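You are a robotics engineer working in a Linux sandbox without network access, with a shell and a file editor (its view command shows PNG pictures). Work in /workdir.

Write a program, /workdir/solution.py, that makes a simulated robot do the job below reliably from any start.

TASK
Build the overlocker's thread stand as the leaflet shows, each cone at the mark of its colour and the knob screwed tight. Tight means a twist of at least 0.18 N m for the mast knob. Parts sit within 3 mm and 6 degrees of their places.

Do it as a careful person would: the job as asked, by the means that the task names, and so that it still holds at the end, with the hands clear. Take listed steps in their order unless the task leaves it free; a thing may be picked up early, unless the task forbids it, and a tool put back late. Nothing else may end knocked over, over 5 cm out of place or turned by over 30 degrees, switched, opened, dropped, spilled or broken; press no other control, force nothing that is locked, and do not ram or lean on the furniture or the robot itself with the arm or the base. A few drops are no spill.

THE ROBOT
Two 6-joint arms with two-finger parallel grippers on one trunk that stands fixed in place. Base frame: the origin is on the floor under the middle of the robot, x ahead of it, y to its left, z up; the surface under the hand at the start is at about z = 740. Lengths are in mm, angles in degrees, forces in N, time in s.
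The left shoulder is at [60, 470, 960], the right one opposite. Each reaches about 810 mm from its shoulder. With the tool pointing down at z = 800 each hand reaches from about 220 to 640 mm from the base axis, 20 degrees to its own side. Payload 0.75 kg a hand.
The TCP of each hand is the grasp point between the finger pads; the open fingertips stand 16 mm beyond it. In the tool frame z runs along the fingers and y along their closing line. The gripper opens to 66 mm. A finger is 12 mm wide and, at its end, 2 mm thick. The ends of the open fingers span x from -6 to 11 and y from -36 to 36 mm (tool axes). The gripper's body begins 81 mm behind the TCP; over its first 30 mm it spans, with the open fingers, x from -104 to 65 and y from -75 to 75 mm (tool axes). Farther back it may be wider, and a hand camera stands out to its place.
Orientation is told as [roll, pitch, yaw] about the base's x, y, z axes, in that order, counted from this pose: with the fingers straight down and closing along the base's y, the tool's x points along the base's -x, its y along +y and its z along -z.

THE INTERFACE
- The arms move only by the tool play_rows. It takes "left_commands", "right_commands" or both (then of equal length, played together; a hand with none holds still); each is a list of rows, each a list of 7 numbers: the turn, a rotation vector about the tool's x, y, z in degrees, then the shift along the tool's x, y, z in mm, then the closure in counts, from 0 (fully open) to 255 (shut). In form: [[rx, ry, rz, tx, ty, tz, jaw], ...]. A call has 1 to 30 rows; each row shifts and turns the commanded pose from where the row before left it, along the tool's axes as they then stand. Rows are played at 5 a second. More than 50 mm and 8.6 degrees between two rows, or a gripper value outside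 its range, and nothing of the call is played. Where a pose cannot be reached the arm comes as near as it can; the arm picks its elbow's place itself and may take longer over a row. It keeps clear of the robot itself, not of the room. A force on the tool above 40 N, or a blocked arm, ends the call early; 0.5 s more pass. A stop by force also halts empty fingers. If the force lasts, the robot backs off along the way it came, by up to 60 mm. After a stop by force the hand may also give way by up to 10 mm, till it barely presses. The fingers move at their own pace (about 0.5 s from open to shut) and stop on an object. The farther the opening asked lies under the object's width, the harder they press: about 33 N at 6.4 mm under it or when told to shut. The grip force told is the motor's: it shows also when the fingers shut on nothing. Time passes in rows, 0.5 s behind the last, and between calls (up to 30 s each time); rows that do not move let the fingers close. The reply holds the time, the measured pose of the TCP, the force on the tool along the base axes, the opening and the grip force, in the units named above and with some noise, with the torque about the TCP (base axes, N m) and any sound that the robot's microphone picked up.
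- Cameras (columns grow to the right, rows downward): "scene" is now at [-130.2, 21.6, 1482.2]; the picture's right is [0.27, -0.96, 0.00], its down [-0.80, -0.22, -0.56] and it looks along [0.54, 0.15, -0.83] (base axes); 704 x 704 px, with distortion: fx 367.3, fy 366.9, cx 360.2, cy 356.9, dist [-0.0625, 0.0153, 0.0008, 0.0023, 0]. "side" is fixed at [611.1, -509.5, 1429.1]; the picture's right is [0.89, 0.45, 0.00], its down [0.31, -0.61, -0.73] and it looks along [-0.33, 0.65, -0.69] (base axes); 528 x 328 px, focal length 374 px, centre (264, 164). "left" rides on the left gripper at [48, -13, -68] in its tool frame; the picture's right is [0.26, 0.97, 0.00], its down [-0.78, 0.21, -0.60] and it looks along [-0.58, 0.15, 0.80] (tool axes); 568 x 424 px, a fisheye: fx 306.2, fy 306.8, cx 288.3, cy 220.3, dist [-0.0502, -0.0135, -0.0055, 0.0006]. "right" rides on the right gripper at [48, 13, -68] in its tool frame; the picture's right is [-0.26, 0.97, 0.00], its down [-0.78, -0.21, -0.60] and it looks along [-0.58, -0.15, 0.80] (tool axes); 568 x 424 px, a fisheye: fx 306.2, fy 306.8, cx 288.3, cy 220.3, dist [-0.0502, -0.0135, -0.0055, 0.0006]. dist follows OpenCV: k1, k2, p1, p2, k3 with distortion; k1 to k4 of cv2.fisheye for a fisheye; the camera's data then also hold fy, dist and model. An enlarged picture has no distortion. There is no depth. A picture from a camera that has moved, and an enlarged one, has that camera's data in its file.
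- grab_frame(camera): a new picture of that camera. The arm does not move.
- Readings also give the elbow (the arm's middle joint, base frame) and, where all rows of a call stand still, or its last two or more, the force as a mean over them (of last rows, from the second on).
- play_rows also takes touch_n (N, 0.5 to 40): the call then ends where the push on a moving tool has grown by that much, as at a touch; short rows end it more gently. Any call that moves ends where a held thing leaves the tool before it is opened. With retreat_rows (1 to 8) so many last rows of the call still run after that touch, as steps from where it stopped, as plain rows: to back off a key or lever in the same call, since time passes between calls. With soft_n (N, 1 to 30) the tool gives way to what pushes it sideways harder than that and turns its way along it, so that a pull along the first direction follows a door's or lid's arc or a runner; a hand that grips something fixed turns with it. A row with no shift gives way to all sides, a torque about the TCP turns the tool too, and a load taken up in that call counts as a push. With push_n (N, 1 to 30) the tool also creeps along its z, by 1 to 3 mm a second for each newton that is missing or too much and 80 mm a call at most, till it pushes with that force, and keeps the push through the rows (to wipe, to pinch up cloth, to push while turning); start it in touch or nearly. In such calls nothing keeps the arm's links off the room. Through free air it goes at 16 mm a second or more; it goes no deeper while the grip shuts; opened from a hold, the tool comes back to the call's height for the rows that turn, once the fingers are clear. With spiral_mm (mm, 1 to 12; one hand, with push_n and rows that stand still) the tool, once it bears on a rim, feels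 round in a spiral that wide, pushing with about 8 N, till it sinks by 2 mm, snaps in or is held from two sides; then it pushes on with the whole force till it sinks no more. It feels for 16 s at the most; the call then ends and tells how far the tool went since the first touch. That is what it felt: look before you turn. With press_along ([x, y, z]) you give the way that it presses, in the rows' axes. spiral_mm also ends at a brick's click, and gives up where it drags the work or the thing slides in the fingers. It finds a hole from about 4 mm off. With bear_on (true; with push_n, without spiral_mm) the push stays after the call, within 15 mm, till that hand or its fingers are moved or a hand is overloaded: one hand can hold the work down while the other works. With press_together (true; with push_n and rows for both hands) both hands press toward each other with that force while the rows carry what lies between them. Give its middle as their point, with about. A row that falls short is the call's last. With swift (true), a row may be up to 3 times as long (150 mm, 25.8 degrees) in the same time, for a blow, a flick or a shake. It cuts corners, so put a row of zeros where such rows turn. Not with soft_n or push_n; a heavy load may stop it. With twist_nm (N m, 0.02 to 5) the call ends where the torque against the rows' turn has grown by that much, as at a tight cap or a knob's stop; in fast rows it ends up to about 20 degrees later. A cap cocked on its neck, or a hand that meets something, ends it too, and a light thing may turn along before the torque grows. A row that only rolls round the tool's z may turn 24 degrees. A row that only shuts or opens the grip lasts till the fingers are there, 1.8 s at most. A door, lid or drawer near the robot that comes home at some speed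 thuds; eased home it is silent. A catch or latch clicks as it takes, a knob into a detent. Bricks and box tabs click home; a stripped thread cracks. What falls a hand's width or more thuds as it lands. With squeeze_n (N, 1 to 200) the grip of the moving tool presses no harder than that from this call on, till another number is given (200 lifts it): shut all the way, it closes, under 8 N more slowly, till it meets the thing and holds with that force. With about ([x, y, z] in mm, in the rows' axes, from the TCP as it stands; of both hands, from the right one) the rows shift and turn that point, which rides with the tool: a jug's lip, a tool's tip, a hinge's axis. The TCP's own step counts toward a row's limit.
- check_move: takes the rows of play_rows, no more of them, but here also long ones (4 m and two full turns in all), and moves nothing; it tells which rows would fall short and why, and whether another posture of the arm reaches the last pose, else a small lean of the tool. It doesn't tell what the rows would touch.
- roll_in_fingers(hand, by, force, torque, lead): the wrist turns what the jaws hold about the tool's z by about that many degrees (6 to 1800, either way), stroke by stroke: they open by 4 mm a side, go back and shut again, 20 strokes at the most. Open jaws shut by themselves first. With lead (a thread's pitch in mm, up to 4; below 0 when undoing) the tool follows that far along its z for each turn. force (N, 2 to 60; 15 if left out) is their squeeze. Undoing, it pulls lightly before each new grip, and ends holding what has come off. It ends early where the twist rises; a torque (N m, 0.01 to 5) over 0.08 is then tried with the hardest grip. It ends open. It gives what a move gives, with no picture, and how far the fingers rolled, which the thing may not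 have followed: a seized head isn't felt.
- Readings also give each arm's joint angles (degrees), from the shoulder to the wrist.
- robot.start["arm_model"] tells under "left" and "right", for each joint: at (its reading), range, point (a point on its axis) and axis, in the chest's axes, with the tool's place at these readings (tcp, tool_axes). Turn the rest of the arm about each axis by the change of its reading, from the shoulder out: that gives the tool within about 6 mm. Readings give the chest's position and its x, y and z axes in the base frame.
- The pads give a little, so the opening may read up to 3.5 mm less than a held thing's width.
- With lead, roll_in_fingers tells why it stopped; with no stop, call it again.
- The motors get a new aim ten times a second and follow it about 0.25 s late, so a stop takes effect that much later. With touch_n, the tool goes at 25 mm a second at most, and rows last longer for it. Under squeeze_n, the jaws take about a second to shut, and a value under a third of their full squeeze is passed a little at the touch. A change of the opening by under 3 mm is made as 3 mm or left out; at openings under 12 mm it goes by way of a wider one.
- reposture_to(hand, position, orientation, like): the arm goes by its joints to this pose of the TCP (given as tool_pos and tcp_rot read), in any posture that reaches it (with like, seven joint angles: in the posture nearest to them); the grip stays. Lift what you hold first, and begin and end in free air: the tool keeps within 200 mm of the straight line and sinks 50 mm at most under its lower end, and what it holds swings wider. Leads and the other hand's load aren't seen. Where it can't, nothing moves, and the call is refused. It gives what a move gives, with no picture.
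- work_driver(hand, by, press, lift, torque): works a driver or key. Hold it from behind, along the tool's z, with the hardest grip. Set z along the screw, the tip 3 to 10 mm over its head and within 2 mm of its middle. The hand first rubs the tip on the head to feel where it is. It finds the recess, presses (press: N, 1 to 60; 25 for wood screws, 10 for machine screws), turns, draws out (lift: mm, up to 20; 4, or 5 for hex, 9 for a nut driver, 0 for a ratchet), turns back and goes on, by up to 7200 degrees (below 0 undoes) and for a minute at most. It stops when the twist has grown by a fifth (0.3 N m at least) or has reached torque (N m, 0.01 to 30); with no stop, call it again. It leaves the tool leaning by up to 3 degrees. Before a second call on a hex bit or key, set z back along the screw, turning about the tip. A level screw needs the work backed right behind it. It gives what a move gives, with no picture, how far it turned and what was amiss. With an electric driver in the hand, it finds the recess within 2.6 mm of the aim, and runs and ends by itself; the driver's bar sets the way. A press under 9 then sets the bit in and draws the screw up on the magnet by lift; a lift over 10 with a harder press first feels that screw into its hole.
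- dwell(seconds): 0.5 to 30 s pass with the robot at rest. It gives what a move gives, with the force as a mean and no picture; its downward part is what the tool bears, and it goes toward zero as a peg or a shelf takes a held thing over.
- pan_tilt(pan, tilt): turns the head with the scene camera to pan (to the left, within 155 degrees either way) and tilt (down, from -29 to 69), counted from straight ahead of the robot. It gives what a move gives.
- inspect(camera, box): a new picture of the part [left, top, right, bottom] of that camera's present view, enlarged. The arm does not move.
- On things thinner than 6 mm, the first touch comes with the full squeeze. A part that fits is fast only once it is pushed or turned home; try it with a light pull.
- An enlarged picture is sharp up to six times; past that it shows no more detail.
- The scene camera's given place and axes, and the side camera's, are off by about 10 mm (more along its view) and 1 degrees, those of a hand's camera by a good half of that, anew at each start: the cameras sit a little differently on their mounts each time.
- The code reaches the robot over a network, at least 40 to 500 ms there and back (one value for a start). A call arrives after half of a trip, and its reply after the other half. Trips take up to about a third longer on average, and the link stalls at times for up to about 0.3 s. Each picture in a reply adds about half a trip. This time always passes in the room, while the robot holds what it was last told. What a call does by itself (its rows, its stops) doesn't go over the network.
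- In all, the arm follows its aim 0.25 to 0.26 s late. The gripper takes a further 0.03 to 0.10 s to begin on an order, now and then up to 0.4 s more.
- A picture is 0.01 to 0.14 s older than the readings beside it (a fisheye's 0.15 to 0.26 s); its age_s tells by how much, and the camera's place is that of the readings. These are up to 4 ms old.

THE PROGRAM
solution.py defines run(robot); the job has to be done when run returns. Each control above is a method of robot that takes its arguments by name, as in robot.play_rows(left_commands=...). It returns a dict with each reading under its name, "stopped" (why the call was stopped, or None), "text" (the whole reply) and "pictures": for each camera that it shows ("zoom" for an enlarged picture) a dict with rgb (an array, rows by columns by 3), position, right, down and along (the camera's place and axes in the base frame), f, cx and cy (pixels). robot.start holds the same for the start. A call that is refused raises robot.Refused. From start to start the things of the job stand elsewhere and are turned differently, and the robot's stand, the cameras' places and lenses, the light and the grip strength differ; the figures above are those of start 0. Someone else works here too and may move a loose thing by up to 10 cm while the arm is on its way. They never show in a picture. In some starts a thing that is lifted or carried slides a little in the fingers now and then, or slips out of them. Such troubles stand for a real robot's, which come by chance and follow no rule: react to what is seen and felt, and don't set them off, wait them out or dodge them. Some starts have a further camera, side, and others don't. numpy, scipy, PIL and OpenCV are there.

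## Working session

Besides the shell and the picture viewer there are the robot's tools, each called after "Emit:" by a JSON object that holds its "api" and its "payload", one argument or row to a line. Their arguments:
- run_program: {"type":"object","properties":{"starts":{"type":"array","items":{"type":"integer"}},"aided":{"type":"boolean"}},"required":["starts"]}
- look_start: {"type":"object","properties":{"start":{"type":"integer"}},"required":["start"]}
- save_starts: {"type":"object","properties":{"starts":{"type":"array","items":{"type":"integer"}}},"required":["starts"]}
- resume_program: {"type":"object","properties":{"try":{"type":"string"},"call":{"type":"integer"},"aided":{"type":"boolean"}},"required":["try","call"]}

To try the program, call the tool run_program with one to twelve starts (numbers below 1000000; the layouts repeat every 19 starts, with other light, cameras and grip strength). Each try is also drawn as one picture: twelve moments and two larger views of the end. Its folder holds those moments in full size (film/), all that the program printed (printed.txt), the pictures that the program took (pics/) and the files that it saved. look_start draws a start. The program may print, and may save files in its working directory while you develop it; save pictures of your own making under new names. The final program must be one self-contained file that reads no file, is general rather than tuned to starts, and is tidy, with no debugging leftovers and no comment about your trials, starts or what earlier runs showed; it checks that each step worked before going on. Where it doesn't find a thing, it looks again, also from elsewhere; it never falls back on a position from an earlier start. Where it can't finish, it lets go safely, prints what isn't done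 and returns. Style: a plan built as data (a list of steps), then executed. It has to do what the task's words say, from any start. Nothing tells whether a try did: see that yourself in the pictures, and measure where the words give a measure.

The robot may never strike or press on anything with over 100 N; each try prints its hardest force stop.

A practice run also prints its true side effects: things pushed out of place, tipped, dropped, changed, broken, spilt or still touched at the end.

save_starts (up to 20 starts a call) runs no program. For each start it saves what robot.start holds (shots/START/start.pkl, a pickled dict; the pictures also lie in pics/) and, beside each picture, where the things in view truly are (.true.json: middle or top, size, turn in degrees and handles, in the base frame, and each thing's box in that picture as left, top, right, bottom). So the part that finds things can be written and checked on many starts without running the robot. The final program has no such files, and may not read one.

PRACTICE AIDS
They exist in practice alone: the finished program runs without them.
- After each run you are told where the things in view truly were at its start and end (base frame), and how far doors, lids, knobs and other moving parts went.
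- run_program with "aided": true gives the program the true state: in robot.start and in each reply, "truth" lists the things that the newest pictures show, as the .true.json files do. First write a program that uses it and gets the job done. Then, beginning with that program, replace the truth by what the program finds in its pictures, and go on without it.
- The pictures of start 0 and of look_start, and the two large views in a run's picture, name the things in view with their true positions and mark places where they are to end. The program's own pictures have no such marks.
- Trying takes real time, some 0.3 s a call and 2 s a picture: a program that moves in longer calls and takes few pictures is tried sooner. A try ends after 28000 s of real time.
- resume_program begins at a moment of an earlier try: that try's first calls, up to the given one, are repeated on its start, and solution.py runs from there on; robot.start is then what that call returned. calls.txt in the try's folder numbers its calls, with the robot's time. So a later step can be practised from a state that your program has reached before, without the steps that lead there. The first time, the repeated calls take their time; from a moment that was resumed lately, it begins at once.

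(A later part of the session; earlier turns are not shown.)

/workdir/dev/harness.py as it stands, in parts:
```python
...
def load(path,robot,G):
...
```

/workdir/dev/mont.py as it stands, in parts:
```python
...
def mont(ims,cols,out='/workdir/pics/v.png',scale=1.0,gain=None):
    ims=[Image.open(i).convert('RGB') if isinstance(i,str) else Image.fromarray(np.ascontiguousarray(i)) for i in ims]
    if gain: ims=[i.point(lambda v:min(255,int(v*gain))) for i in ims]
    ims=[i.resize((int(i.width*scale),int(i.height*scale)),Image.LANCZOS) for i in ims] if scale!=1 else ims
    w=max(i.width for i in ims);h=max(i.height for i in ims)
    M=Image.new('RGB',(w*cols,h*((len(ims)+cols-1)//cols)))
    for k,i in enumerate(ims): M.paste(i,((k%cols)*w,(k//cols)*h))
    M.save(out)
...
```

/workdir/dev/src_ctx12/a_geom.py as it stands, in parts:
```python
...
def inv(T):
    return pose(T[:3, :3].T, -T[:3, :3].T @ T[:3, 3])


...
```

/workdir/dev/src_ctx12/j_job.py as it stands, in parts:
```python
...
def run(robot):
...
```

Emit:
{"api": "run_program", "payload": {
  "starts": [1043,1044,1045,1046,1047,1048,1049,1050,1051,1052,1053,1054]
}}

```text
start 1043: the program ran to its end; ended at 980 s after 615 calls; force stops 0; side effects: none; picture: runs/042_start1043/film.png
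truly, at the start (base frame, mm): foam pad middle [512.0, 70.0, 753.0], turned -90.0 degrees; centring insert middle [322.0, 131.0, 769.0], turned -80.0 degrees; yellow overlock cone middle [481.0, 543.0, 801.0], turned 109.0 degrees; foam pad middle [568.0, -35.0, 750.0], turned 170.0 degrees; centring insert middle [345.0, -23.0, 769.0], turned 95.0 degrees; green overlock cone middle [400.0, 672.0, 801.0], turned -4.0 degrees; foam pad middle [418.0, 87.0, 753.0], turned -6.0 degrees; centring insert middle [347.0, -102.0, 765.0], turned -7.0 degrees; red overlock cone middle [492.0, 640.0, 801.0], turned -90.0 degrees; foam pad middle [475.0, -91.0, 752.0], turned 133.0 degrees; centring insert middle [267.0, 5.0, 769.0], turned -90.0 degrees; blue overlock cone middle [397.0, 545.0, 801.0], turned -90.0 degrees; square mast middle [352.0, 304.0, 765.0], turned 178.0 degrees; thread guide bar middle [280.0, 305.0, 765.0], turned -90.0 degrees; mast knob middle [312.0, 599.0, 759.0], turned 160.0 degrees; thread stand board middle [392.0, 305.0, 749.0], turned -90.0 degrees
truly, at the end (base frame, mm): foam pad middle [458.0, 353.0, 767.0], turned 151.0 degrees; centring insert middle [457.0, 428.0, 792.0], turned -19.0 degrees; yellow overlock cone middle [457.0, 427.0, 824.0], turned 108.0 degrees; foam pad middle [458.0, 182.0, 767.0], turned 164.0 degrees; centring insert middle [457.0, 257.0, 792.0], turned 96.0 degrees; green overlock cone middle [458.0, 353.0, 824.0], turned -64.0 degrees; foam pad middle [457.0, 427.0, 767.0], turned 155.0 degrees; centring insert middle [457.0, 182.0, 792.0], turned 136.0 degrees; red overlock cone middle [457.0, 257.0, 824.0], turned -135.0 degrees; foam pad middle [458.0, 257.0, 767.0], turned 59.0 degrees; centring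 insert middle [457.0, 353.0, 792.0], turned -105.0 degrees; blue overlock cone middle [457.0, 183.0, 824.0], turned -165.0 degrees; square mast middle [457.0, 305.0, 869.0], turned 2.0 degrees; thread guide bar middle [457.0, 305.0, 959.0], turned -94.0 degrees; mast knob middle [457.0, 305.0, 975.0], turned 16.0 degrees; thread stand board middle [392.0, 305.0, 749.0], turned -90.0 degrees
truly, parts that move: white sample box left lid wing turns from 90 (shut) to 0 (open) degrees: 0 at the start, 0 to 0 on the way, 0 at the end
guide bar: the left arm was stopped on its way
The thread stand is built and its knob is tight.

start 1044: the program ran to its end; ended at 973 s after 520 calls; force stops 0; side effects: none; picture: runs/042_start1044/film.png
truly, at the start (base frame, mm): foam pad middle [483.0, 0.0, 753.0], turned -176.0 degrees; centring insert middle [292.0, 40.0, 769.0], turned -90.0 degrees; yellow overlock cone middle [441.0, 462.0, 801.0], turned -95.0 degrees; foam pad middle [439.0, -118.0, 753.0], turned -42.0 degrees; centring insert middle [292.0, -45.0, 769.0], turned -90.0 degrees; green overlock cone middle [271.0, 614.0, 801.0], turned 60.0 degrees; foam pad middle [364.0, 12.0, 753.0], turned 147.0 degrees; centring insert middle [217.0, 40.0, 769.0], turned -90.0 degrees; red overlock cone middle [476.0, 596.0, 801.0], turned 169.0 degrees; foam pad middle [320.0, -122.0, 753.0], turned -47.0 degrees; centring insert middle [217.0, -45.0, 769.0], turned -90.0 degrees; blue overlock cone middle [344.0, 513.0, 801.0], turned 95.0 degrees; square mast middle [302.0, 254.0, 765.0], turned 178.0 degrees; thread guide bar middle [230.0, 255.0, 765.0], turned -90.0 degrees; mast knob middle [247.0, 475.0, 759.0], turned -90.0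 degrees; thread stand base middle [407.0, 255.0, 791.0], turned -90.0 degrees
truly, at the end (base frame, mm): foam pad middle [407.0, 302.0, 767.0], turned -68.0 degrees; centring insert middle [407.0, 303.0, 792.0], turned -85.0 degrees; yellow overlock cone middle [407.0, 378.0, 824.0], turned -150.0 degrees; foam pad middle [407.0, 131.0, 767.0], turned -87.0 degrees; centring insert middle [407.0, 132.0, 792.0], turned -75.0 degrees; green overlock cone middle [407.0, 303.0, 824.0], turned -14.0 degrees; foam pad middle [407.0, 378.0, 767.0], turned 61.0 degrees; centring insert middle [407.0, 378.0, 792.0], turned -105.0 degrees; red overlock cone middle [406.0, 207.0, 824.0], turned 110.0 degrees; foam pad middle [407.0, 207.0, 767.0], turned 104.0 degrees; centring insert middle [407.0, 207.0, 792.0], turned 31.0 degrees; blue overlock cone middle [407.0, 132.0, 824.0], turned 21.0 degrees; square mast middle [407.0, 255.0, 869.0], turned 3.0 degrees; thread guide bar middle [407.0, 255.0, 959.0], turned -91.0 degrees; mast knob middle [407.0, 255.0, 975.0], turned -174.0 degrees; thread stand base middle [407.0, 255.0, 791.0], turned -90.0 degrees
truly, parts that move: white sample box left lid wing turns from 90 (shut) to 0 (open) degrees: 0 at the start, 0 to 0 on the way, 0 at the end
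The thread stand is built and its knob is tight.

start 1045: the program ran to its end; ended at 1009 s after 553 calls; force stops 0; side effects: none; picture: runs/042_start1045/film.png
truly, at the start (base frame, mm): foam pad middle [462.0, -30.0, 753.0], turned -90.0 degrees; centring insert middle [292.0, -10.0, 769.0], turned -90.0 degrees; yellow overlock cone middle [442.0, 445.0, 801.0], turned -90.0 degrees; foam pad middle [483.0, -140.0, 753.0], turned 6.0 degrees; centring insert middle [414.0, -202.0, 765.0], turned -104.0 degrees; green overlock cone middle [355.0, 675.0, 764.0], turned 173.0 degrees; foam pad middle [375.0, -30.0, 753.0], turned -90.0 degrees; centring insert middle [217.0, -10.0, 769.0], turned -90.0 degrees; red overlock cone middle [446.0, 583.0, 801.0], turned 79.0 degrees; foam pad middle [375.0, -120.0, 753.0], turned -90.0 degrees; centring insert middle [280.0, -139.0, 769.0], turned -130.0 degrees; blue overlock cone middle [347.0, 445.0, 801.0], turned -90.0 degrees; square mast middle [302.0, 204.0, 765.0], turned 177.0 degrees; thread guide bar middle [230.0, 205.0, 765.0], turned -90.0 degrees; mast knob middle [309.0, 374.0, 759.0], turned 54.0 degrees; thread stand board middle [342.0, 205.0, 749.0], turned -90.0 degrees
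truly, at the end (base frame, mm): foam pad middle [407.0, 253.0, 767.0], turned 45.0 degrees; centring insert middle [407.0, 253.0, 792.0], turned -90.0 degrees; yellow overlock cone middle [408.0, 328.0, 824.0], turned -135.0 degrees; foam pad middle [407.0, 82.0, 767.0], turned 141.0 degrees; centring insert middle [407.0, 81.0, 792.0], turned 32.0 degrees; green overlock cone middle [407.0, 254.0, 824.0], turned 105.0 degrees; foam pad middle [407.0, 327.0, 767.0], turned 15.0 degrees; centring insert middle [407.0, 327.0, 792.0], turned -120.0 degrees; red overlock cone middle [406.0, 157.0, 824.0], turned 20.0 degrees; foam pad middle [407.0, 157.0, 767.0], turned -104.0 degrees; centring insert middle [407.0, 157.0, 792.0], turned -143.0 degrees; blue overlock cone middle [408.0, 82.0, 824.0], turned -150.0 degrees; square mast middle [407.0, 205.0, 869.0], turned 3.0 degrees; thread guide bar middle [407.0, 205.0, 959.0], turned -93.0 degrees; mast knob middle [407.0, 205.0, 975.0], turned -79.0 degrees; thread stand base middle [407.0, 205.0, 791.0], turned -90.0 degrees
The thread stand is built and its knob is tight.

start 1046: the program ran to its end; ended at 979 s after 570 calls; force stops 0; side effects: none; picture: runs/042_start1046/film.png
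truly, at the start (base frame, mm): foam pad middle [512.0, -80.0, 753.0], turned -90.0 degrees; centring insert middle [346.0, -224.0, 769.0], turned 86.0 degrees; yellow overlock cone middle [472.0, 395.0, 801.0], turned 177.0 degrees; foam pad middle [567.0, -160.0, 750.0], turned -37.0 degrees; centring insert middle [326.0, 3.0, 769.0], turned -5.0 degrees; green overlock cone middle [323.0, 471.0, 801.0], turned -77.0 degrees; foam pad middle [432.0, -245.0, 751.0], turned -92.0 degrees; centring insert middle [354.0, -115.0, 769.0], turned 148.0 degrees; red overlock cone middle [526.0, 505.0, 801.0], turned -173.0 degrees; foam pad middle [433.0, -163.0, 753.0], turned -123.0 degrees; centring insert middle [267.0, -145.0, 769.0], turned -90.0 degrees; blue overlock cone middle [397.0, 395.0, 801.0], turned -90.0 degrees; square mast middle [352.0, 154.0, 765.0], turned 178.0 degrees; thread guide bar middle [280.0, 155.0, 765.0], turned -90.0 degrees; mast knob middle [297.0, 375.0, 759.0], turned -90.0 degrees; thread stand board middle [392.0, 155.0, 749.0], turned -90.0 degrees
truly, at the end (base frame, mm): foam pad middle [457.0, 278.0, 767.0], turned -30.0 degrees; centring insert middle [457.0, 32.0, 792.0], turned -114.0 degrees; yellow overlock cone middle [456.0, 277.0, 824.0], turned 164.0 degrees; foam pad middle [457.0, 32.0, 767.0], turned 52.0 degrees; centring insert middle [457.0, 278.0, 792.0], turned 28.0 degrees; green overlock cone middle [457.0, 202.0, 824.0], turned -121.0 degrees; foam pad middle [457.0, 107.0, 767.0], turned 68.0 degrees; centring insert middle [457.0, 107.0, 792.0], turned 73.0 degrees; red overlock cone middle [456.0, 107.0, 824.0], turned 142.0 degrees; foam pad middle [458.0, 203.0, 767.0], turned 101.0 degrees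; centring insert middle [457.0, 203.0, 792.0], turned 76.0 degrees; blue overlock cone middle [456.0, 32.0, 824.0], turned -75.0 degrees; square mast middle [457.0, 155.0, 869.0], turned 3.0 degrees; thread guide bar middle [457.0, 155.0, 959.0], turned -92.0 degrees; mast knob middle [457.0, 155.0, 975.0], turned -172.0 degrees; thread stand board middle [392.0, 155.0, 749.0], turned -90.0 degrees
foam pad: the left arm was stopped on its way
The thread stand is built and its knob is tight.

start 1047: the program ran to its end; ended at 1047 s after 610 calls; force stops 0; side effects: none; picture: runs/042_start1047/film.png
truly, at the start (base frame, mm): foam pad middle [462.0, -30.0, 753.0], turned -90.0 degrees; centring insert middle [352.0, -198.0, 766.0], turned -39.0 degrees; yellow overlock cone middle [486.0, 490.0, 801.0], turned 179.0 degrees; foam pad middle [422.0, -104.0, 753.0], turned 13.0 degrees; centring insert middle [332.0, -106.0, 769.0], turned 33.0 degrees; green overlock cone middle [276.0, 676.0, 763.0], turned -12.0 degrees; foam pad middle [375.0, -30.0, 753.0], turned -90.0 degrees; centring insert middle [253.0, 1.0, 769.0], turned -64.0 degrees; red overlock cone middle [393.0, 551.0, 801.0], turned 37.0 degrees; foam pad middle [432.0, -199.0, 750.0], turned 14.0 degrees; centring insert middle [217.0, -95.0, 769.0], turned -90.0 degrees; blue overlock cone middle [287.0, 492.0, 801.0], turned 126.0 degrees; square mast middle [302.0, 204.0, 765.0], turned 177.0 degrees; thread guide bar middle [230.0, 205.0, 765.0], turned -90.0 degrees; mast knob middle [247.0, 425.0, 759.0], turned -90.0 degrees; thread stand base middle [407.0, 205.0, 791.0], turned -90.0 degrees
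truly, at the end (base frame, mm): foam pad middle [407.0, 254.0, 767.0], turned 43.0 degrees; centring insert middle [407.0, 82.0, 792.0], turned 94.0 degrees; yellow overlock cone middle [407.0, 328.0, 824.0], turned 149.0 degrees; foam pad middle [407.0, 157.0, 767.0], turned -18.0 degrees; centring insert middle [407.0, 157.0, 792.0], turned 3.0 degrees; green overlock cone middle [409.0, 253.0, 824.0], turned -17.0 degrees; foam pad middle [408.0, 328.0, 767.0], turned -90.0 degrees; centring insert middle [407.0, 328.0, 792.0], turned -63.0 degrees; red overlock cone middle [407.0, 158.0, 824.0], turned -23.0 degrees; foam pad middle [407.0, 83.0, 767.0], turned -151.0 degrees; centring insert middle [408.0, 253.0, 792.0], turned 163.0 degrees; blue overlock cone middle [407.0, 82.0, 824.0], turned 50.0 degrees; square mast middle [407.0, 205.0, 869.0], turned 3.0 degrees; thread guide bar middle [407.0, 205.0, 959.0], turned -93.0 degrees; mast knob middle [407.0, 205.0, 975.0], turned -99.0 degrees; ribbon reel middle [567.0, -510.0, 749.0], turned -75.0 degrees
green cone: the left arm has no clear way
knob: it is not on its stud
The thread stand is built and its knob is tight.

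start 1048: the program ran to its end; ended at 839 s after 550 calls; force stops 0; side effects: none; picture: runs/042_start1048/film.png
truly, at the start (base frame, mm): foam pad middle [462.0, 70.0, 753.0], turned -90.0 degrees; centring insert middle [324.0, 161.0, 769.0], turned 88.0 degrees; yellow overlock cone middle [428.0, 552.0, 801.0], turned -157.0 degrees; foam pad middle [455.0, -65.0, 753.0], turned 82.0 degrees; centring insert middle [286.0, -36.0, 769.0], turned 91.0 degrees; green overlock cone middle [347.0, 640.0, 801.0], turned -90.0 degrees; foam pad middle [375.0, 70.0, 753.0], turned -90.0 degrees; centring insert middle [217.0, 90.0, 769.0], turned -90.0 degrees; red overlock cone middle [554.0, 764.0, 763.0], turned -33.0 degrees; foam pad middle [363.0, -59.0, 753.0], turned -134.0 degrees; centring insert middle [217.0, 5.0, 769.0], turned -90.0 degrees; blue overlock cone middle [347.0, 545.0, 801.0], turned -90.0 degrees; square mast middle [302.0, 304.0, 765.0], turned 176.0 degrees; thread guide bar middle [230.0, 305.0, 765.0], turned -90.0 degrees; mast knob middle [319.0, 452.0, 759.0], turned -42.0 degrees; thread stand base middle [407.0, 305.0, 791.0], turned -90.0 degrees
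truly, at the end (base frame, mm): foam pad middle [407.0, 353.0, 767.0], turned -120.0 degrees; centring insert middle [407.0, 428.0, 792.0], turned 103.0 degrees; yellow overlock cone middle [406.0, 428.0, 824.0], turned 173.0 degrees; foam pad middle [407.0, 182.0, 767.0], turned -77.0 degrees; centring insert middle [407.0, 181.0, 792.0], turned 106.0 degrees; green overlock cone middle [407.0, 352.0, 824.0], turned 165.0 degrees; foam pad middle [407.0, 428.0, 767.0], turned 75.0 degrees; centring insert middle [407.0, 353.0, 792.0], turned -150.0 degrees; red overlock cone middle [407.0, 257.0, 824.0], turned -29.0 degrees; foam pad middle [408.0, 257.0, 767.0], turned -8.0 degrees; centring insert middle [407.0, 256.0, 792.0], turned -150.0 degrees; blue overlock cone middle [407.0, 181.0, 824.0], turned -165.0 degrees; square mast middle [407.0, 305.0, 869.0], turned 3.0 degrees; thread guide bar middle [407.0, 305.0, 959.0], turned -93.0 degrees; mast knob middle [407.0, 305.0, 975.0], turned -176.0 degrees; thread stand base middle [407.0, 305.0, 791.0], turned -90.0 degrees
truly, parts that move: white sample box left lid wing turns from 90 (shut) to 0 (open) degrees: 0 at the start, 0 to 0 on the way, 0 at the end
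The thread stand is built and its knob is tight.

start 1049: the program ran to its end; ended at 1106 s after 599 calls; force stops 0; side effects: none; picture: runs/042_start1049/film.png
truly, at the start (base frame, mm): foam pad middle [509.0, -72.0, 753.0], turned -146.0 degrees; centring insert middle [410.0, -86.0, 769.0], turned -97.0 degrees; yellow overlock cone middle [492.0, 395.0, 801.0], turned -90.0 degrees; foam pad middle [561.0, -193.0, 751.0], turned -5.0 degrees; centring insert middle [334.0, -192.0, 769.0], turned -153.0 degrees; green overlock cone middle [356.0, 482.0, 801.0], turned -175.0 degrees; foam pad middle [454.0, -244.0, 751.0], turned -75.0 degrees; centring insert middle [267.0, -60.0, 769.0], turned -90.0 degrees; red overlock cone middle [506.0, 508.0, 801.0], turned -163.0 degrees; foam pad middle [425.0, -170.0, 753.0], turned -90.0 degrees; centring insert middle [330.0, -82.0, 769.0], turned -162.0 degrees; blue overlock cone middle [417.0, 405.0, 801.0], turned 82.0 degrees; square mast middle [352.0, 154.0, 765.0], turned 178.0 degrees; thread guide bar middle [280.0, 155.0, 765.0], turned -90.0 degrees; mast knob middle [333.0, 302.0, 759.0], turned -72.0 degrees; thread stand board middle [392.0, 155.0, 749.0], turned -90.0 degrees
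truly, at the end (base frame, mm): foam pad middle [457.0, 279.0, 767.0], turned -61.0 degrees; centring insert middle [457.0, 107.0, 792.0], turned -171.0 degrees; yellow overlock cone middle [457.0, 277.0, 824.0], turned -135.0 degrees; foam pad middle [458.0, 32.0, 767.0], turned 86.0 degrees; centring insert middle [458.0, 32.0, 792.0], turned -4.0 degrees; green overlock cone middle [457.0, 202.0, 824.0], turned 140.0 degrees; foam pad middle [457.0, 106.0, 767.0], turned -75.0 degrees; centring insert middle [457.0, 277.0, 792.0], turned -75.0 degrees; red overlock cone middle [458.0, 106.0, 824.0], turned 137.0 degrees; foam pad middle [457.0, 203.0, 767.0], turned -90.0 degrees; centring insert middle [457.0, 203.0, 792.0], turned 168.0 degrees; blue overlock cone middle [457.0, 32.0, 824.0], turned 82.0 degrees; square mast middle [457.0, 155.0, 869.0], turned 3.0 degrees; thread guide bar middle [457.0, 155.0, 959.0], turned -93.0 degrees; mast knob middle [457.0, 155.0, 975.0], turned -127.0 degrees; thread stand board middle [392.0, 155.0, 749.0], turned -90.0 degrees
foam pad: the fingers missed the foam pad
The thread stand is built and its knob is tight.

start 1050: the program ran to its end; ended at 802 s after 542 calls; force stops 0; side effects: none; picture: runs/042_start1050/film.png
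truly, at the start (base frame, mm): foam pad middle [462.0, -30.0, 753.0], turned -90.0 degrees; centring insert middle [287.0, -200.0, 765.0], turned -38.0 degrees; yellow overlock cone middle [457.0, 416.0, 801.0], turned 76.0 degrees; foam pad middle [463.0, -180.0, 753.0], turned -15.0 degrees; centring insert middle [283.0, -31.0, 769.0], turned 104.0 degrees; green overlock cone middle [361.0, 563.0, 801.0], turned 163.0 degrees; foam pad middle [367.0, -48.0, 753.0], turned 54.0 degrees; centring insert middle [217.0, -10.0, 769.0], turned -90.0 degrees; red overlock cone middle [473.0, 545.0, 801.0], turned -15.0 degrees; foam pad middle [368.0, -180.0, 753.0], turned 76.0 degrees; centring insert middle [250.0, -97.0, 769.0], turned -168.0 degrees; blue overlock cone middle [347.0, 445.0, 801.0], turned -90.0 degrees; square mast middle [302.0, 204.0, 765.0], turned 178.0 degrees; thread guide bar middle [230.0, 205.0, 765.0], turned -90.0 degrees; mast knob middle [285.0, 470.0, 759.0], turned -12.0 degrees; thread stand base middle [407.0, 205.0, 791.0], turned -90.0 degrees
truly, at the end (base frame, mm): foam pad middle [407.0, 253.0, 767.0], turned 45.0 degrees; centring insert middle [407.0, 82.0, 792.0], turned 110.0 degrees; yellow overlock cone middle [406.0, 329.0, 824.0], turned 16.0 degrees; foam pad middle [407.0, 83.0, 767.0], turned -74.0 degrees; centring insert middle [407.0, 253.0, 792.0], turned 150.0 degrees; green overlock cone middle [408.0, 253.0, 824.0], turned 89.0 degrees; foam pad middle [407.0, 328.0, 767.0], turned 158.0 degrees; centring insert middle [407.0, 328.0, 792.0], turned -104.0 degrees; red overlock cone middle [408.0, 157.0, 824.0], turned -75.0 degrees; foam pad middle [407.0, 157.0, 767.0], turned 135.0 degrees; centring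 insert middle [408.0, 157.0, 792.0], turned -122.0 degrees; blue overlock cone middle [406.0, 82.0, 824.0], turned -149.0 degrees; square mast middle [407.0, 205.0, 869.0], turned 4.0 degrees; thread guide bar middle [407.0, 205.0, 959.0], turned -92.0 degrees; mast knob middle [407.0, 205.0, 975.0], turned -122.0 degrees; thread stand base middle [407.0, 205.0, 791.0], turned -90.0 degrees
The thread stand is built and its knob is tight.

start 1051: the program ran to its end; ended at 926 s after 632 calls; force stops 0; side effects: none; picture: runs/042_start1051/film.png
truly, at the start (base frame, mm): foam pad middle [462.0, 70.0, 753.0], turned -90.0 degrees; centring insert middle [304.0, 141.0, 769.0], turned 14.0 degrees; yellow overlock cone middle [442.0, 545.0, 801.0], turned -90.0 degrees; foam pad middle [510.0, -22.0, 751.0], turned -136.0 degrees; centring insert middle [306.0, 40.0, 769.0], turned 177.0 degrees; green overlock cone middle [400.0, 684.0, 801.0], turned 148.0 degrees; foam pad middle [375.0, 70.0, 753.0], turned -90.0 degrees; centring insert middle [303.0, -64.0, 769.0], turned 56.0 degrees; red overlock cone middle [593.0, 655.0, 764.0], turned 108.0 degrees; foam pad middle [409.0, -28.0, 753.0], turned -157.0 degrees; centring insert middle [217.0, 5.0, 769.0], turned -90.0 degrees; blue overlock cone middle [367.0, 591.0, 801.0], turned 79.0 degrees; square mast middle [302.0, 304.0, 765.0], turned 177.0 degrees; thread guide bar middle [230.0, 305.0, 765.0], turned -90.0 degrees; mast knob middle [279.0, 476.0, 759.0], turned 51.0 degrees; thread stand base middle [407.0, 305.0, 791.0], turned -90.0 degrees
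truly, at the end (base frame, mm): foam pad middle [407.0, 352.0, 767.0], turned 132.0 degrees; centring insert middle [407.0, 428.0, 792.0], turned 74.0 degrees; yellow overlock cone middle [408.0, 428.0, 824.0], turned -120.0 degrees; foam pad middle [407.0, 181.0, 767.0], turned -16.0 degrees; centring insert middle [407.0, 256.0, 792.0], turned 177.0 degrees; green overlock cone middle [409.0, 351.0, 824.0], turned 58.0 degrees; foam pad middle [407.0, 427.0, 767.0], turned -76.0 degrees; centring insert middle [407.0, 181.0, 792.0], turned 130.0 degrees; red overlock cone middle [408.0, 256.0, 824.0], turned 135.0 degrees; foam pad middle [407.0, 256.0, 767.0], turned 60.0 degrees; centring insert middle [408.0, 352.0, 792.0], turned -151.0 degrees; blue overlock cone middle [407.0, 181.0, 824.0], turned -11.0 degrees; square mast middle [407.0, 305.0, 869.0], turned 3.0 degrees; thread guide bar middle [407.0, 305.0, 959.0], turned -93.0 degrees; mast knob middle [407.0, 305.0, 975.0], turned -22.0 degrees; thread stand base middle [407.0, 305.0, 791.0], turned -90.0 degrees
truly, parts that move: white sample box left lid wing turns from 90 (shut) to 0 (open) degrees: 0 at the start, 0 to 0 on the way, 0 at the end
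centring insert: the fingers did not get to the centring insert
The thread stand is built and its knob is tight.

start 1052: the program ran to its end; ended at 856 s after 560 calls; force stops 0; side effects: none; picture: runs/042_start1052/film.png
truly, at the start (base frame, mm): foam pad middle [458.0, -65.0, 753.0], turned 19.0 degrees; centring insert middle [305.0, -128.0, 769.0], turned 119.0 degrees; yellow overlock cone middle [384.0, 390.0, 801.0], turned 115.0 degrees; foam pad middle [508.0, -193.0, 752.0], turned 40.0 degrees; centring insert middle [294.0, -234.0, 769.0], turned 124.0 degrees; green overlock cone middle [291.0, 529.0, 801.0], turned 91.0 degrees; foam pad middle [375.0, -80.0, 753.0], turned -90.0 degrees; centring insert middle [278.0, -25.0, 769.0], turned 170.0 degrees; red overlock cone middle [465.0, 527.0, 801.0], turned 170.0 degrees; foam pad middle [375.0, -170.0, 753.0], turned -90.0 degrees; centring insert middle [375.0, -252.0, 765.0], turned -36.0 degrees; blue overlock cone middle [283.0, 361.0, 801.0], turned -151.0 degrees; square mast middle [302.0, 154.0, 765.0], turned 178.0 degrees; thread guide bar middle [230.0, 155.0, 765.0], turned -90.0 degrees; mast knob middle [258.0, 458.0, 759.0], turned 30.0 degrees; thread stand board middle [342.0, 155.0, 749.0], turned -90.0 degrees
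truly, at the end (base frame, mm): foam pad middle [407.0, 203.0, 767.0], turned 169.0 degrees; centring insert middle [407.0, 203.0, 792.0], turned 103.0 degrees; yellow overlock cone middle [408.0, 278.0, 824.0], turned 99.0 degrees; foam pad middle [408.0, 32.0, 767.0], turned 157.0 degrees; centring insert middle [407.0, 107.0, 792.0], turned -58.0 degrees; green overlock cone middle [407.0, 202.0, 824.0], turned 30.0 degrees; foam pad middle [407.0, 278.0, 767.0], turned 90.0 degrees; centring insert middle [407.0, 277.0, 792.0], turned -175.0 degrees; red overlock cone middle [407.0, 108.0, 824.0], turned 110.0 degrees; foam pad middle [407.0, 107.0, 767.0], turned 164.0 degrees; centring insert middle [408.0, 32.0, 792.0], turned 114.0 degrees; blue overlock cone middle [407.0, 32.0, 824.0], turned -107.0 degrees; square mast middle [407.0, 155.0, 869.0], turned 3.0 degrees; thread guide bar middle [407.0, 155.0, 959.0], turned -93.0 degrees; mast knob middle [407.0, 155.0, 975.0], turned -38.0 degrees; ribbon reel middle [567.0, -560.0, 749.0], turned -75.0 degrees
The thread stand is built and its knob is tight.

start 1053: the program ran to its end; ended at 882 s after 569 calls; force stops 0; side effects: none; picture: runs/042_start1053/film.png
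truly, at the start (base frame, mm): foam pad middle [307.0, -148.0, 751.0], turned -81.0 degrees; centring insert middle [308.0, 24.0, 769.0], turned -46.0 degrees; yellow overlock cone middle [476.0, 466.0, 801.0], turned 75.0 degrees; foam pad middle [509.0, -137.0, 753.0], turned 138.0 degrees; centring insert middle [318.0, -70.0, 769.0], turned 119.0 degrees; green overlock cone middle [337.0, 638.0, 801.0], turned 168.0 degrees; foam pad middle [425.0, -39.0, 753.0], turned 180.0 degrees; centring insert middle [358.0, 105.0, 769.0], turned 119.0 degrees; red overlock cone middle [573.0, 732.0, 763.0], turned -15.0 degrees; foam pad middle [406.0, -114.0, 753.0], turned 171.0 degrees; centring insert middle [492.0, 28.0, 769.0], turned -105.0 degrees; blue overlock cone middle [390.0, 548.0, 801.0], turned 67.0 degrees; square mast middle [352.0, 254.0, 765.0], turned 176.0 degrees; thread guide bar middle [280.0, 255.0, 765.0], turned -90.0 degrees; mast knob middle [310.0, 503.0, 759.0], turned -57.0 degrees; thread stand board middle [392.0, 255.0, 749.0], turned -90.0 degrees
truly, at the end (base frame, mm): foam pad middle [457.0, 303.0, 767.0], turned 100.0 degrees; centring insert middle [457.0, 302.0, 792.0], turned -45.0 degrees; yellow overlock cone middle [456.0, 378.0, 824.0], turned 74.0 degrees; foam pad middle [457.0, 132.0, 767.0], turned 165.0 degrees; centring insert middle [457.0, 207.0, 792.0], turned 119.0 degrees; green overlock cone middle [457.0, 301.0, 824.0], turned 79.0 degrees; foam pad middle [457.0, 378.0, 767.0], turned -46.0 degrees; centring insert middle [457.0, 378.0, 792.0], turned 178.0 degrees; red overlock cone middle [457.0, 208.0, 824.0], turned -59.0 degrees; foam pad middle [457.0, 207.0, 767.0], turned 112.0 degrees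; centring insert middle [457.0, 132.0, 792.0], turned -150.0 degrees; blue overlock cone middle [457.0, 131.0, 824.0], turned -8.0 degrees; square mast middle [457.0, 255.0, 869.0], turned 3.0 degrees; thread guide bar middle [457.0, 255.0, 959.0], turned -93.0 degrees; mast knob middle [457.0, 255.0, 975.0], turned 104.0 degrees; thread stand board middle [392.0, 255.0, 749.0], turned -90.0 degrees
truly, parts that move: white sample box left lid wing turns from 90 (shut) to 0 (open) degrees: 0 at the start, 0 to 0 on the way, 0 at the end
The thread stand is built and its knob is tight.

start 1054: the program ran to its end; ended at 1015 s after 622 calls; force stops 0; side effects: none; picture: runs/042_start1054/film.png
truly, at the start (base frame, mm): foam pad middle [392.0, -13.0, 753.0], turned -67.0 degrees; centring insert middle [386.0, -223.0, 769.0], turned -84.0 degrees; yellow overlock cone middle [542.0, 395.0, 801.0], turned -90.0 degrees; foam pad middle [507.0, -155.0, 753.0], turned 100.0 degrees; centring insert middle [492.0, -254.0, 765.0], turned 104.0 degrees; green overlock cone middle [510.0, 637.0, 763.0], turned -8.0 degrees; foam pad middle [475.0, -80.0, 753.0], turned -90.0 degrees; centring insert middle [317.0, -60.0, 769.0], turned -90.0 degrees; red overlock cone middle [591.0, 498.0, 801.0], turned 19.0 degrees; foam pad middle [580.0, -249.0, 750.0], turned -12.0 degrees; centring insert middle [376.0, -154.0, 769.0], turned -170.0 degrees; blue overlock cone middle [443.0, 462.0, 801.0], turned 104.0 degrees; square mast middle [402.0, 154.0, 765.0], turned 177.0 degrees; thread guide bar middle [330.0, 155.0, 765.0], turned -90.0 degrees; mast knob middle [395.0, 332.0, 759.0], turned 139.0 degrees; thread stand board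 middle [442.0, 155.0, 749.0], turned -90.0 degrees
truly, at the end (base frame, mm): foam pad middle [507.0, 278.0, 767.0], turned -54.0 degrees; centring insert middle [507.0, 107.0, 792.0], turned 20.0 degrees; yellow overlock cone middle [508.0, 277.0, 824.0], turned -150.0 degrees; foam pad middle [507.0, 107.0, 767.0], turned 146.0 degrees; centring insert middle [507.0, 32.0, 792.0], turned -121.0 degrees; green overlock cone middle [507.0, 203.0, 824.0], turned -44.0 degrees; foam pad middle [507.0, 203.0, 767.0], turned 30.0 degrees; centring insert middle [507.0, 277.0, 792.0], turned -60.0 degrees; red overlock cone middle [507.0, 106.0, 824.0], turned -26.0 degrees; foam pad middle [507.0, 32.0, 767.0], turned -58.0 degrees; centring insert middle [507.0, 203.0, 792.0], turned -20.0 degrees; blue overlock cone middle [509.0, 32.0, 824.0], turned -151.0 degrees; square mast middle [507.0, 155.0, 869.0], turned -1.0 degrees; thread guide bar middle [507.0, 155.0, 959.0], turned 92.0 degrees; mast knob middle [507.0, 155.0, 975.0], turned 7.0 degrees
The thread stand is built and its knob is tight.
```

```bash
cd /workdir/runs; ls 042_start1043; head -5 042_start1043/calls.txt | cut -c1-250; for s in 1043 1044 1045 1046 1047 1048 1049 1050 1051 1052 1053 1054; do echo "== $s"; grep -i -n "stop\|thud\|left the" 042_start$s/calls.txt | cut -c1-200 | head -8; cat 042_start$s/printed.txt; done; grep -n "^SPINDLES\|^CONE\b\|^CONE =\|^INSERT =\|^PAD =\|def cone" -A2 ../src/c_shapes.py | cut -c1-170
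```

```text
calls.txt
film
film.png
pics
printed.txt
solution.py
1 1.4 s reposture_to
2 5.0 s play_rows
3 5.8 s reposture_to
4 7.7 s play_rows
5 8.5 s play_rows
== 1043
guide bar: the left arm was stopped on its way
The thread stand is built and its knob is tight.
== 1044
The thread stand is built and its knob is tight.
== 1045
The thread stand is built and its knob is tight.
== 1046
foam pad: the left arm was stopped on its way
The thread stand is built and its knob is tight.
== 1047
green cone: the left arm has no clear way
knob: it is not on its stud
The thread stand is built and its knob is tight.
== 1048
The thread stand is built and its knob is tight.
== 1049
foam pad: the fingers missed the foam pad
The thread stand is built and its knob is tight.
== 1050
The thread stand is built and its knob is tight.
== 1051
centring insert: the fingers did not get to the centring insert
The thread stand is built and its knob is tight.
== 1052
The thread stand is built and its knob is tight.
== 1053
The thread stand is built and its knob is tight.
== 1054
The thread stand is built and its knob is tight.
87:SPINDLES = (123.0, 48.0, -48.0, -123.0)
88-SPINDLE_TOP, SOCKET_TOP, BOARD_TOP, TABLE_TOP = 70.0, 30.0, -14.0, -23.0
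89-MARKS = grid((-37,), SPINDLES, (0.8,))
--
133:def cone_shape(tint):
134-    return Lathe(ANY, [(0, 26.3, ANY), (10, 26.3, tint), (15.5, 28.5, tint), (90, 20, tint), (96, 13.7, ANY),
135-                       (105, 12.1, ANY)], [(24, ANY), (9.7, DARK)])
--
158:PAD = Lathe(ANY, [(0, 26, ANY), (1, 27, ANY), (8, 27, ANY), (9, 26, ANY)], [(3.4, DARK)] * 2)
159:INSERT = Lathe(ANY, [(0, 21.5, ANY), (38.5, 17.5, ANY), (40, 16.55, BRIGHT)], [(3.55, DARK)] * 2)
160-KNOB = Lathe(TINTS["red"], [(z, r, TINTS["red"]) for z, r in ((0, 9), (6, 14.6), (18, 14.6), (20, 12.7))],
161-             [(3, DARK)])
```

View /workdir/runs/042_start1051/film.png

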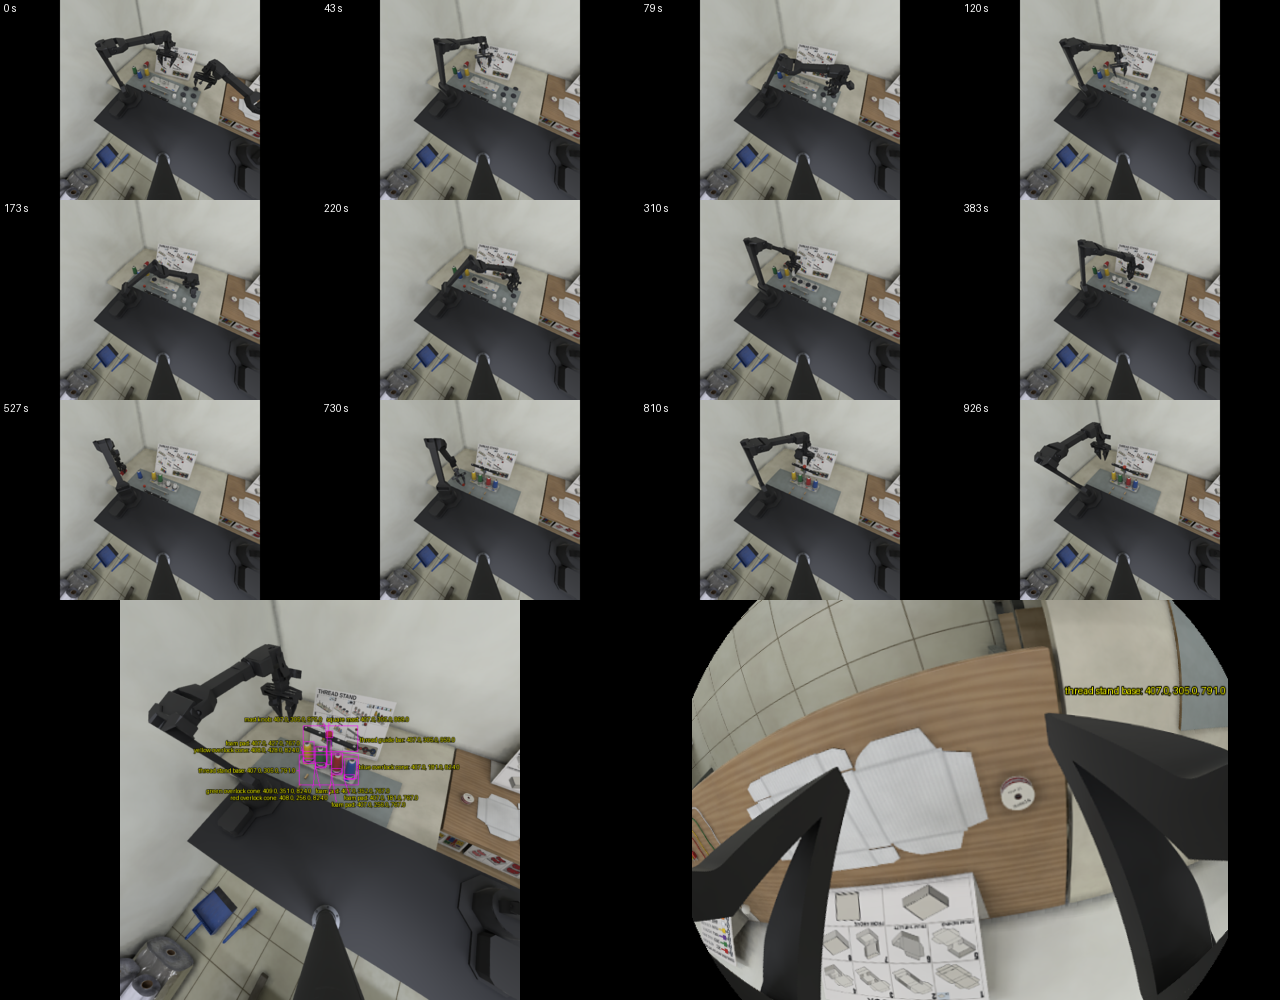

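```bash
cd /workdir/runs; for s in 1043 1046 1047 1049; do echo "== $s"; grep reposture 042_start$s/calls.txt | tr '\n' ';'; echo; ls 042_start$s/pics | grep -v json | sed -n '1,3p;$p' | tr '\n' ' '; ls 042_start$s/pics | grep -vc json; done; head -c 500 042_start1043/pics/$(ls 042_start1043/pics | grep json | tail -1); cat ../dev/mont.py
```

```text
== 1043
1 1.4 s reposture_to;3 5.8 s reposture_to;487 750.2 s reposture_to;614 975.4 s reposture_to;
000_left.png 000_right.png 000_scene.png 665_left.png 119
== 1046
1 1.5 s reposture_to;3 5.0 s reposture_to;169 310.8 s reposture_to;569 974.5 s reposture_to;
000_left.png 000_right.png 000_scene.png 621_left.png 109
== 1047
1 1.4 s reposture_to;3 5.6 s reposture_to;581 996.2 s reposture_to;609 1042.0 s reposture_to;
000_left.png 000_right.png 000_scene.png 663_left.png 119
== 1049
1 1.3 s reposture_to;3 5.3 s reposture_to;598 1101.3 s reposture_to;
000_left.png 000_right.png 000_scene.png 653_left.png 110
{"position": [484.2, 276.5, 1142.0], "right": [-0.78, -0.6248, 0.036], "down": [-0.5049, 0.6623, 0.5536], "along": [-0.3697, 0.4137, -0.832], "f": 306.2, "cx": 288.3, "cy": 220.3, "fy": 306.8, "dist": [-0.0502, -0.0135, -0.0055, 0.0006], "model": "fisheye", "age_s": 0.202}import sys
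from PIL import Image
import numpy as np
def mont(ims,cols,out='/workdir/pics/v.png',scale=1.0,gain=None):
    ims=[Image.open(i).convert('RGB') if isinstance(i,str) else Image.fromarray(np.ascontiguousarray(i)) for i in ims]
    if gain: ims=[i.point(lambda v:min(255,int(v*gain))) for i in ims]
    ims=[i.resize((int(i.width*scale),int(i.height*scale)),Image.LANCZOS) for i in ims] if scale!=1 else ims
    w=max(i.width for i in ims);h=max(i.height for i in ims)
    M=Image.new('RGB',(w*cols,h*((len(ims)+cols-1)//cols)))
    for k,i in enumerate(ims): M.paste(i,((k%cols)*w,(k//cols)*h))
    M.save(out)
if __name__=='__main__':
    mont(sys.argv[3:],int(sys.argv[1]),scale=float(sys.argv[2]))
```

```bash
cd /workdir/runs; python3 - <<'E'
import os,subprocess
def pics(s):
    d=f'/workdir/runs/042_start{s}/'
    calls=[l.split() for l in open(d+'calls.txt')]
    g=[(int(c[0]),float(c[1])) for c in calls if c[3]=='grab_frame']
    p=sorted(f for f in os.listdir(d+'pics') if f.endswith('png') and not f.startswith('000'))
    assert len(g)==len(p),(len(g),len(p))
    return [(n,t,d+'pics/'+f) for (n,t),f in zip(g,p)]
out=[]
for s,c in ((1043,487),(1046,169)):
    P=pics(s); i=max(k for k,x in enumerate(P) if x[0]<c)
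    sel=P[i-1:i+3]; print(s,[(n,t) for n,t,_ in sel]); out+=[f for *_,f in sel]
P=pics(1047); print([(n,t) for n,t,_ in P[-20:]])
out+=[P[k][2] for k in (-8,-7,-6,-1)]
subprocess.run(['python3','/workdir/dev/mont.py','4','0.62',*out])
E
```

```text
1043 [(471, 726.9), (474, 732.1), (490, 753.1), (493, 757.0)]
1046 [(147, 270.8), (156, 289.5), (173, 314.4), (177, 322.1)]
[(504, 836.9), (508, 841.8), (511, 845.0), (515, 849.7), (518, 852.6), (522, 857.4), (529, 867.3), (535, 881.6), (541, 895.7), (546, 908.7), (552, 923.0), (557, 936.2), (563, 950.4), (568, 965.4), (575, 988.8), (585, 1001.0), (588, 1004.9), (594, 1020.4), (606, 1038.8), (608, 1040.6)]
```

View /workdir/pics/v.png

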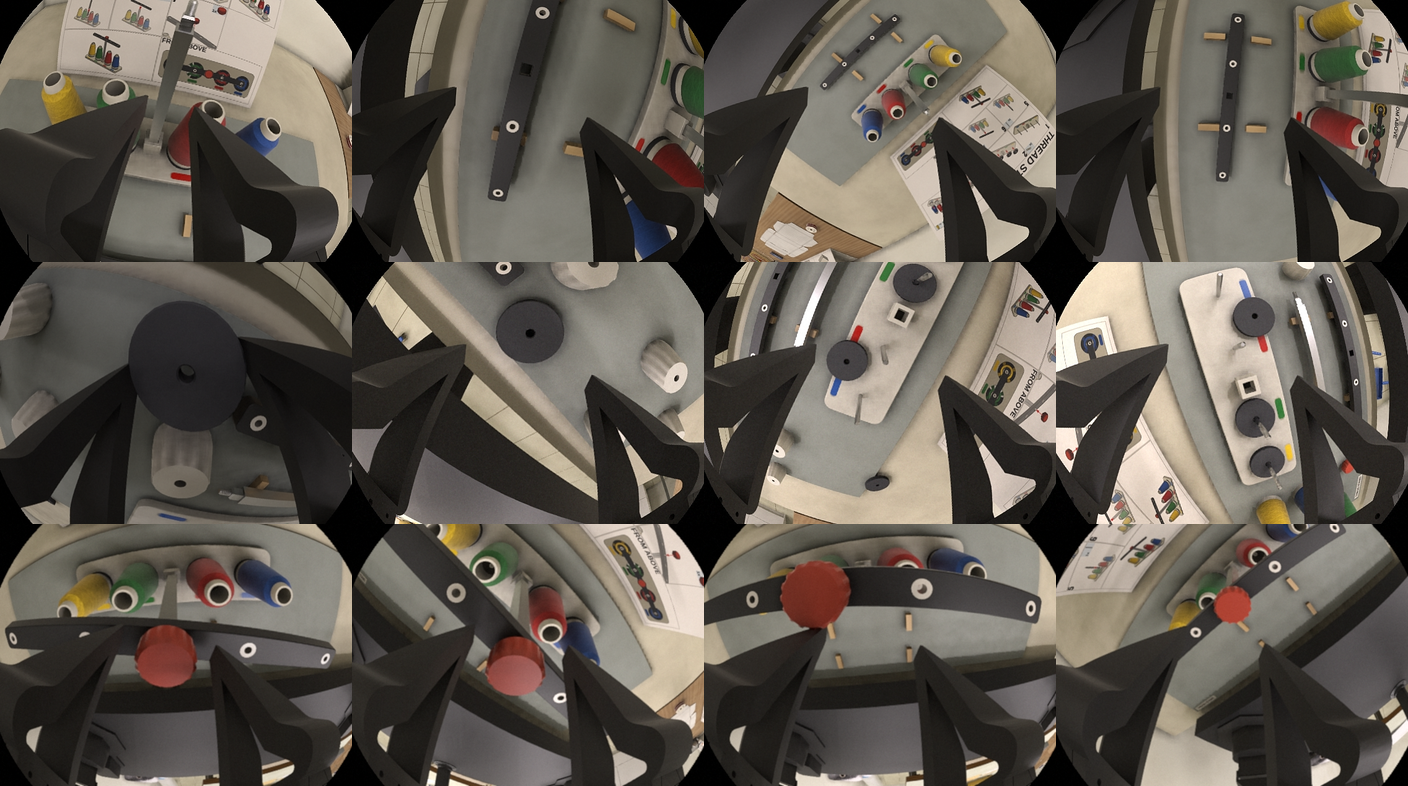

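```bash
cd /workdir/runs; sed -n '557,610p' 042_start1047/calls.txt | tr '\n' ';'; echo; python3 - <<'E'
import os,json,numpy as np
np.set_printoptions(precision=1,suppress=True,linewidth=200)
for d in ('042_start1047/','035_start1016/'):
    calls=[l.split() for l in open(d+'calls.txt')]
    g=[(int(c[0]),float(c[1])) for c in calls if c[3]=='grab_frame']
    p=sorted(f for f in os.listdir(d+'pics') if f.endswith('png') and not f.startswith('000'))
    rows=[]
    for (n,t),f in zip(g,p):
        j=json.load(open(d+'pics/'+f[:-4]+'.json'))
        if 'left' not in f: continue
        Rc=np.array([j['right'],j['down'],j['along']]).T
        M=np.array([[0.26,0.97,0],[-0.78,0.21,-0.60],[-0.58,0.15,0.80]]).T
        R=Rc@np.linalg.inv(M); tcp=np.array(j['position'])-R@[48,-13,-68]
        if 960<tcp[2]<1010: rows.append((n,t,tcp,R[:,2]*57.3,np.degrees(np.arctan2(R[1,0],R[0,0]))))
    print(d)
    for r in rows[-14:]: print(r[0],r[1],r[2],r[3][:2],round(r[4]))
E
python3 - <<'E'
import pickle
s=pickle.load(open('/workdir/runs/041_start1016/ov/start.pkl','rb')); print(s['arm_model']['left']['range'])
E
```

```text
557 936.2 s grab_frame;558 940.2 s play_rows;559 941.4 s play_rows;560 943.6 s play_rows;561 948.8 s play_rows;562 950.1 s play_rows;563 950.4 s grab_frame;564 954.5 s play_rows;565 957.1 s play_rows;566 963.8 s play_rows;567 965.2 s play_rows;568 965.4 s grab_frame;569 969.0 s play_rows;570 970.1 s play_rows;571 972.3 s play_rows;572 982.2 s play_rows;573 987.1 s play_rows;574 988.5 s play_rows;575 988.8 s grab_frame;576 990.1 s play_rows;577 991.2 s play_rows;578 992.8 s play_rows;579 994.2 s play_rows;580 995.2 s play_rows;581 996.2 s reposture_to;582 998.7 s play_rows;583 999.7 s play_rows;584 1000.7 s play_rows;585 1001.0 s grab_frame;586 1003.5 s play_rows;587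 1004.6 s play_rows;588 1004.9 s grab_frame;589 1008.4 s play_rows;590 1009.6 s play_rows;591 1011.8 s play_rows;592 1018.7 s play_rows;593 1020.1 s play_rows;594 1020.4 s grab_frame;595 1023.7 s play_rows;596 1024.8 s play_rows;597 1026.0 s play_rows;598 1027.2 s play_rows;599 1029.4 s play_rows;600 1031.5 s play_rows;601 1033.2 s play_rows;602 1034.4 s play_rows;603 1036.0 s play_rows;604 1037.6 s play_rows;605 1038.5 s play_rows;606 1038.8 s grab_frame;607 1040.3 s play_rows;608 1040.6 s grab_frame;609 1042.0 s reposture_to;610 1046.6 s play_rows;
042_start1047/
465 776.6 [406.7 202.9 978.3] [-1.8 -2.5] 94
508 841.8 [408.6 206.7 994.5] [-1.6 -2.4] 95
511 845.0 [ 409.4  205.7 1006.3] [-1.7 -2.4] 95
515 849.7 [407.5 206.2 994.3] [-1.7 -1.3] 95
522 857.4 [407.  206.7 991.2] [-2.3 -0.7] 95
535 881.6 [405.4 205.6 992.4] [-2.1 -2.6] -15
541 895.7 [406.7 205.6 993. ] [-2.4 -2.5] -15
546 908.7 [405.7 207.1 993.9] [-2.8 -2.3] -15
552 923.0 [406.5 206.1 990.3] [-2.4 -2.8] -15
557 936.2 [406.6 206.4 991. ] [-2.4 -2.8] -15
563 950.4 [406.2 204.8 989. ] [-2.  -2.9] -15
568 965.4 [412.8 210.  988.6] [-1.1 -3. ] 35
575 988.8 [395.7 193.5 991.7] [-2.7 -4.3] -16
594 1020.4 [411.7 216.2 989.2] [-1.4 -1.7] 67
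035_start1016/
104 189.7 [ 508.8  159.3 1006.3] [  1.6 -14.1] -89
113 204.9 [503.6 157.6 975.2] [  0.8 -13.7] -89
129 220.7 [ 507.3  152.1 1001. ] [ 0.6 -1.8] 92
136 228.6 [508.2 150.8 990.5] [ 1.4 -2.1] 92
151 257.4 [506.8 149.4 990.7] [ 0.7 -2.1] -15
160 273.5 [507.6 149.7 987.8] [ 0.8 -1.9] -15
172 288.3 [507.3 149.3 986.7] [ 1.1 -2.2] -15
177 293.4 [506.5 149.8 990.8] [ 1.5 -2.3] -15
180 295.6 [505.5 150.2 982.9] [ 0.6 -1.9] -14
187 302.6 [505.6 149.9 983.3] [ 0.8 -2. ] -15
194 310.7 [ 508.5  150.  1003.7] [ 2.6 -2.7] 113
198 319.2 [ 505.7  151.2 1000.6] [ 1.6 -2.5] -74
210 335.3 [495.5 134.7 991.5] [ 0.2 -3.1] -17
269 413.3 [511.4 441.9 960.4] [-7.6 -1.2] -179
[[-175.0, 175.0], [-104.0, 70.0], [0.0, 0.0], [2.0, 178.0], [-175.0, 175.0], [-105.0, 126.0], [-175.0, 175.0]]
```

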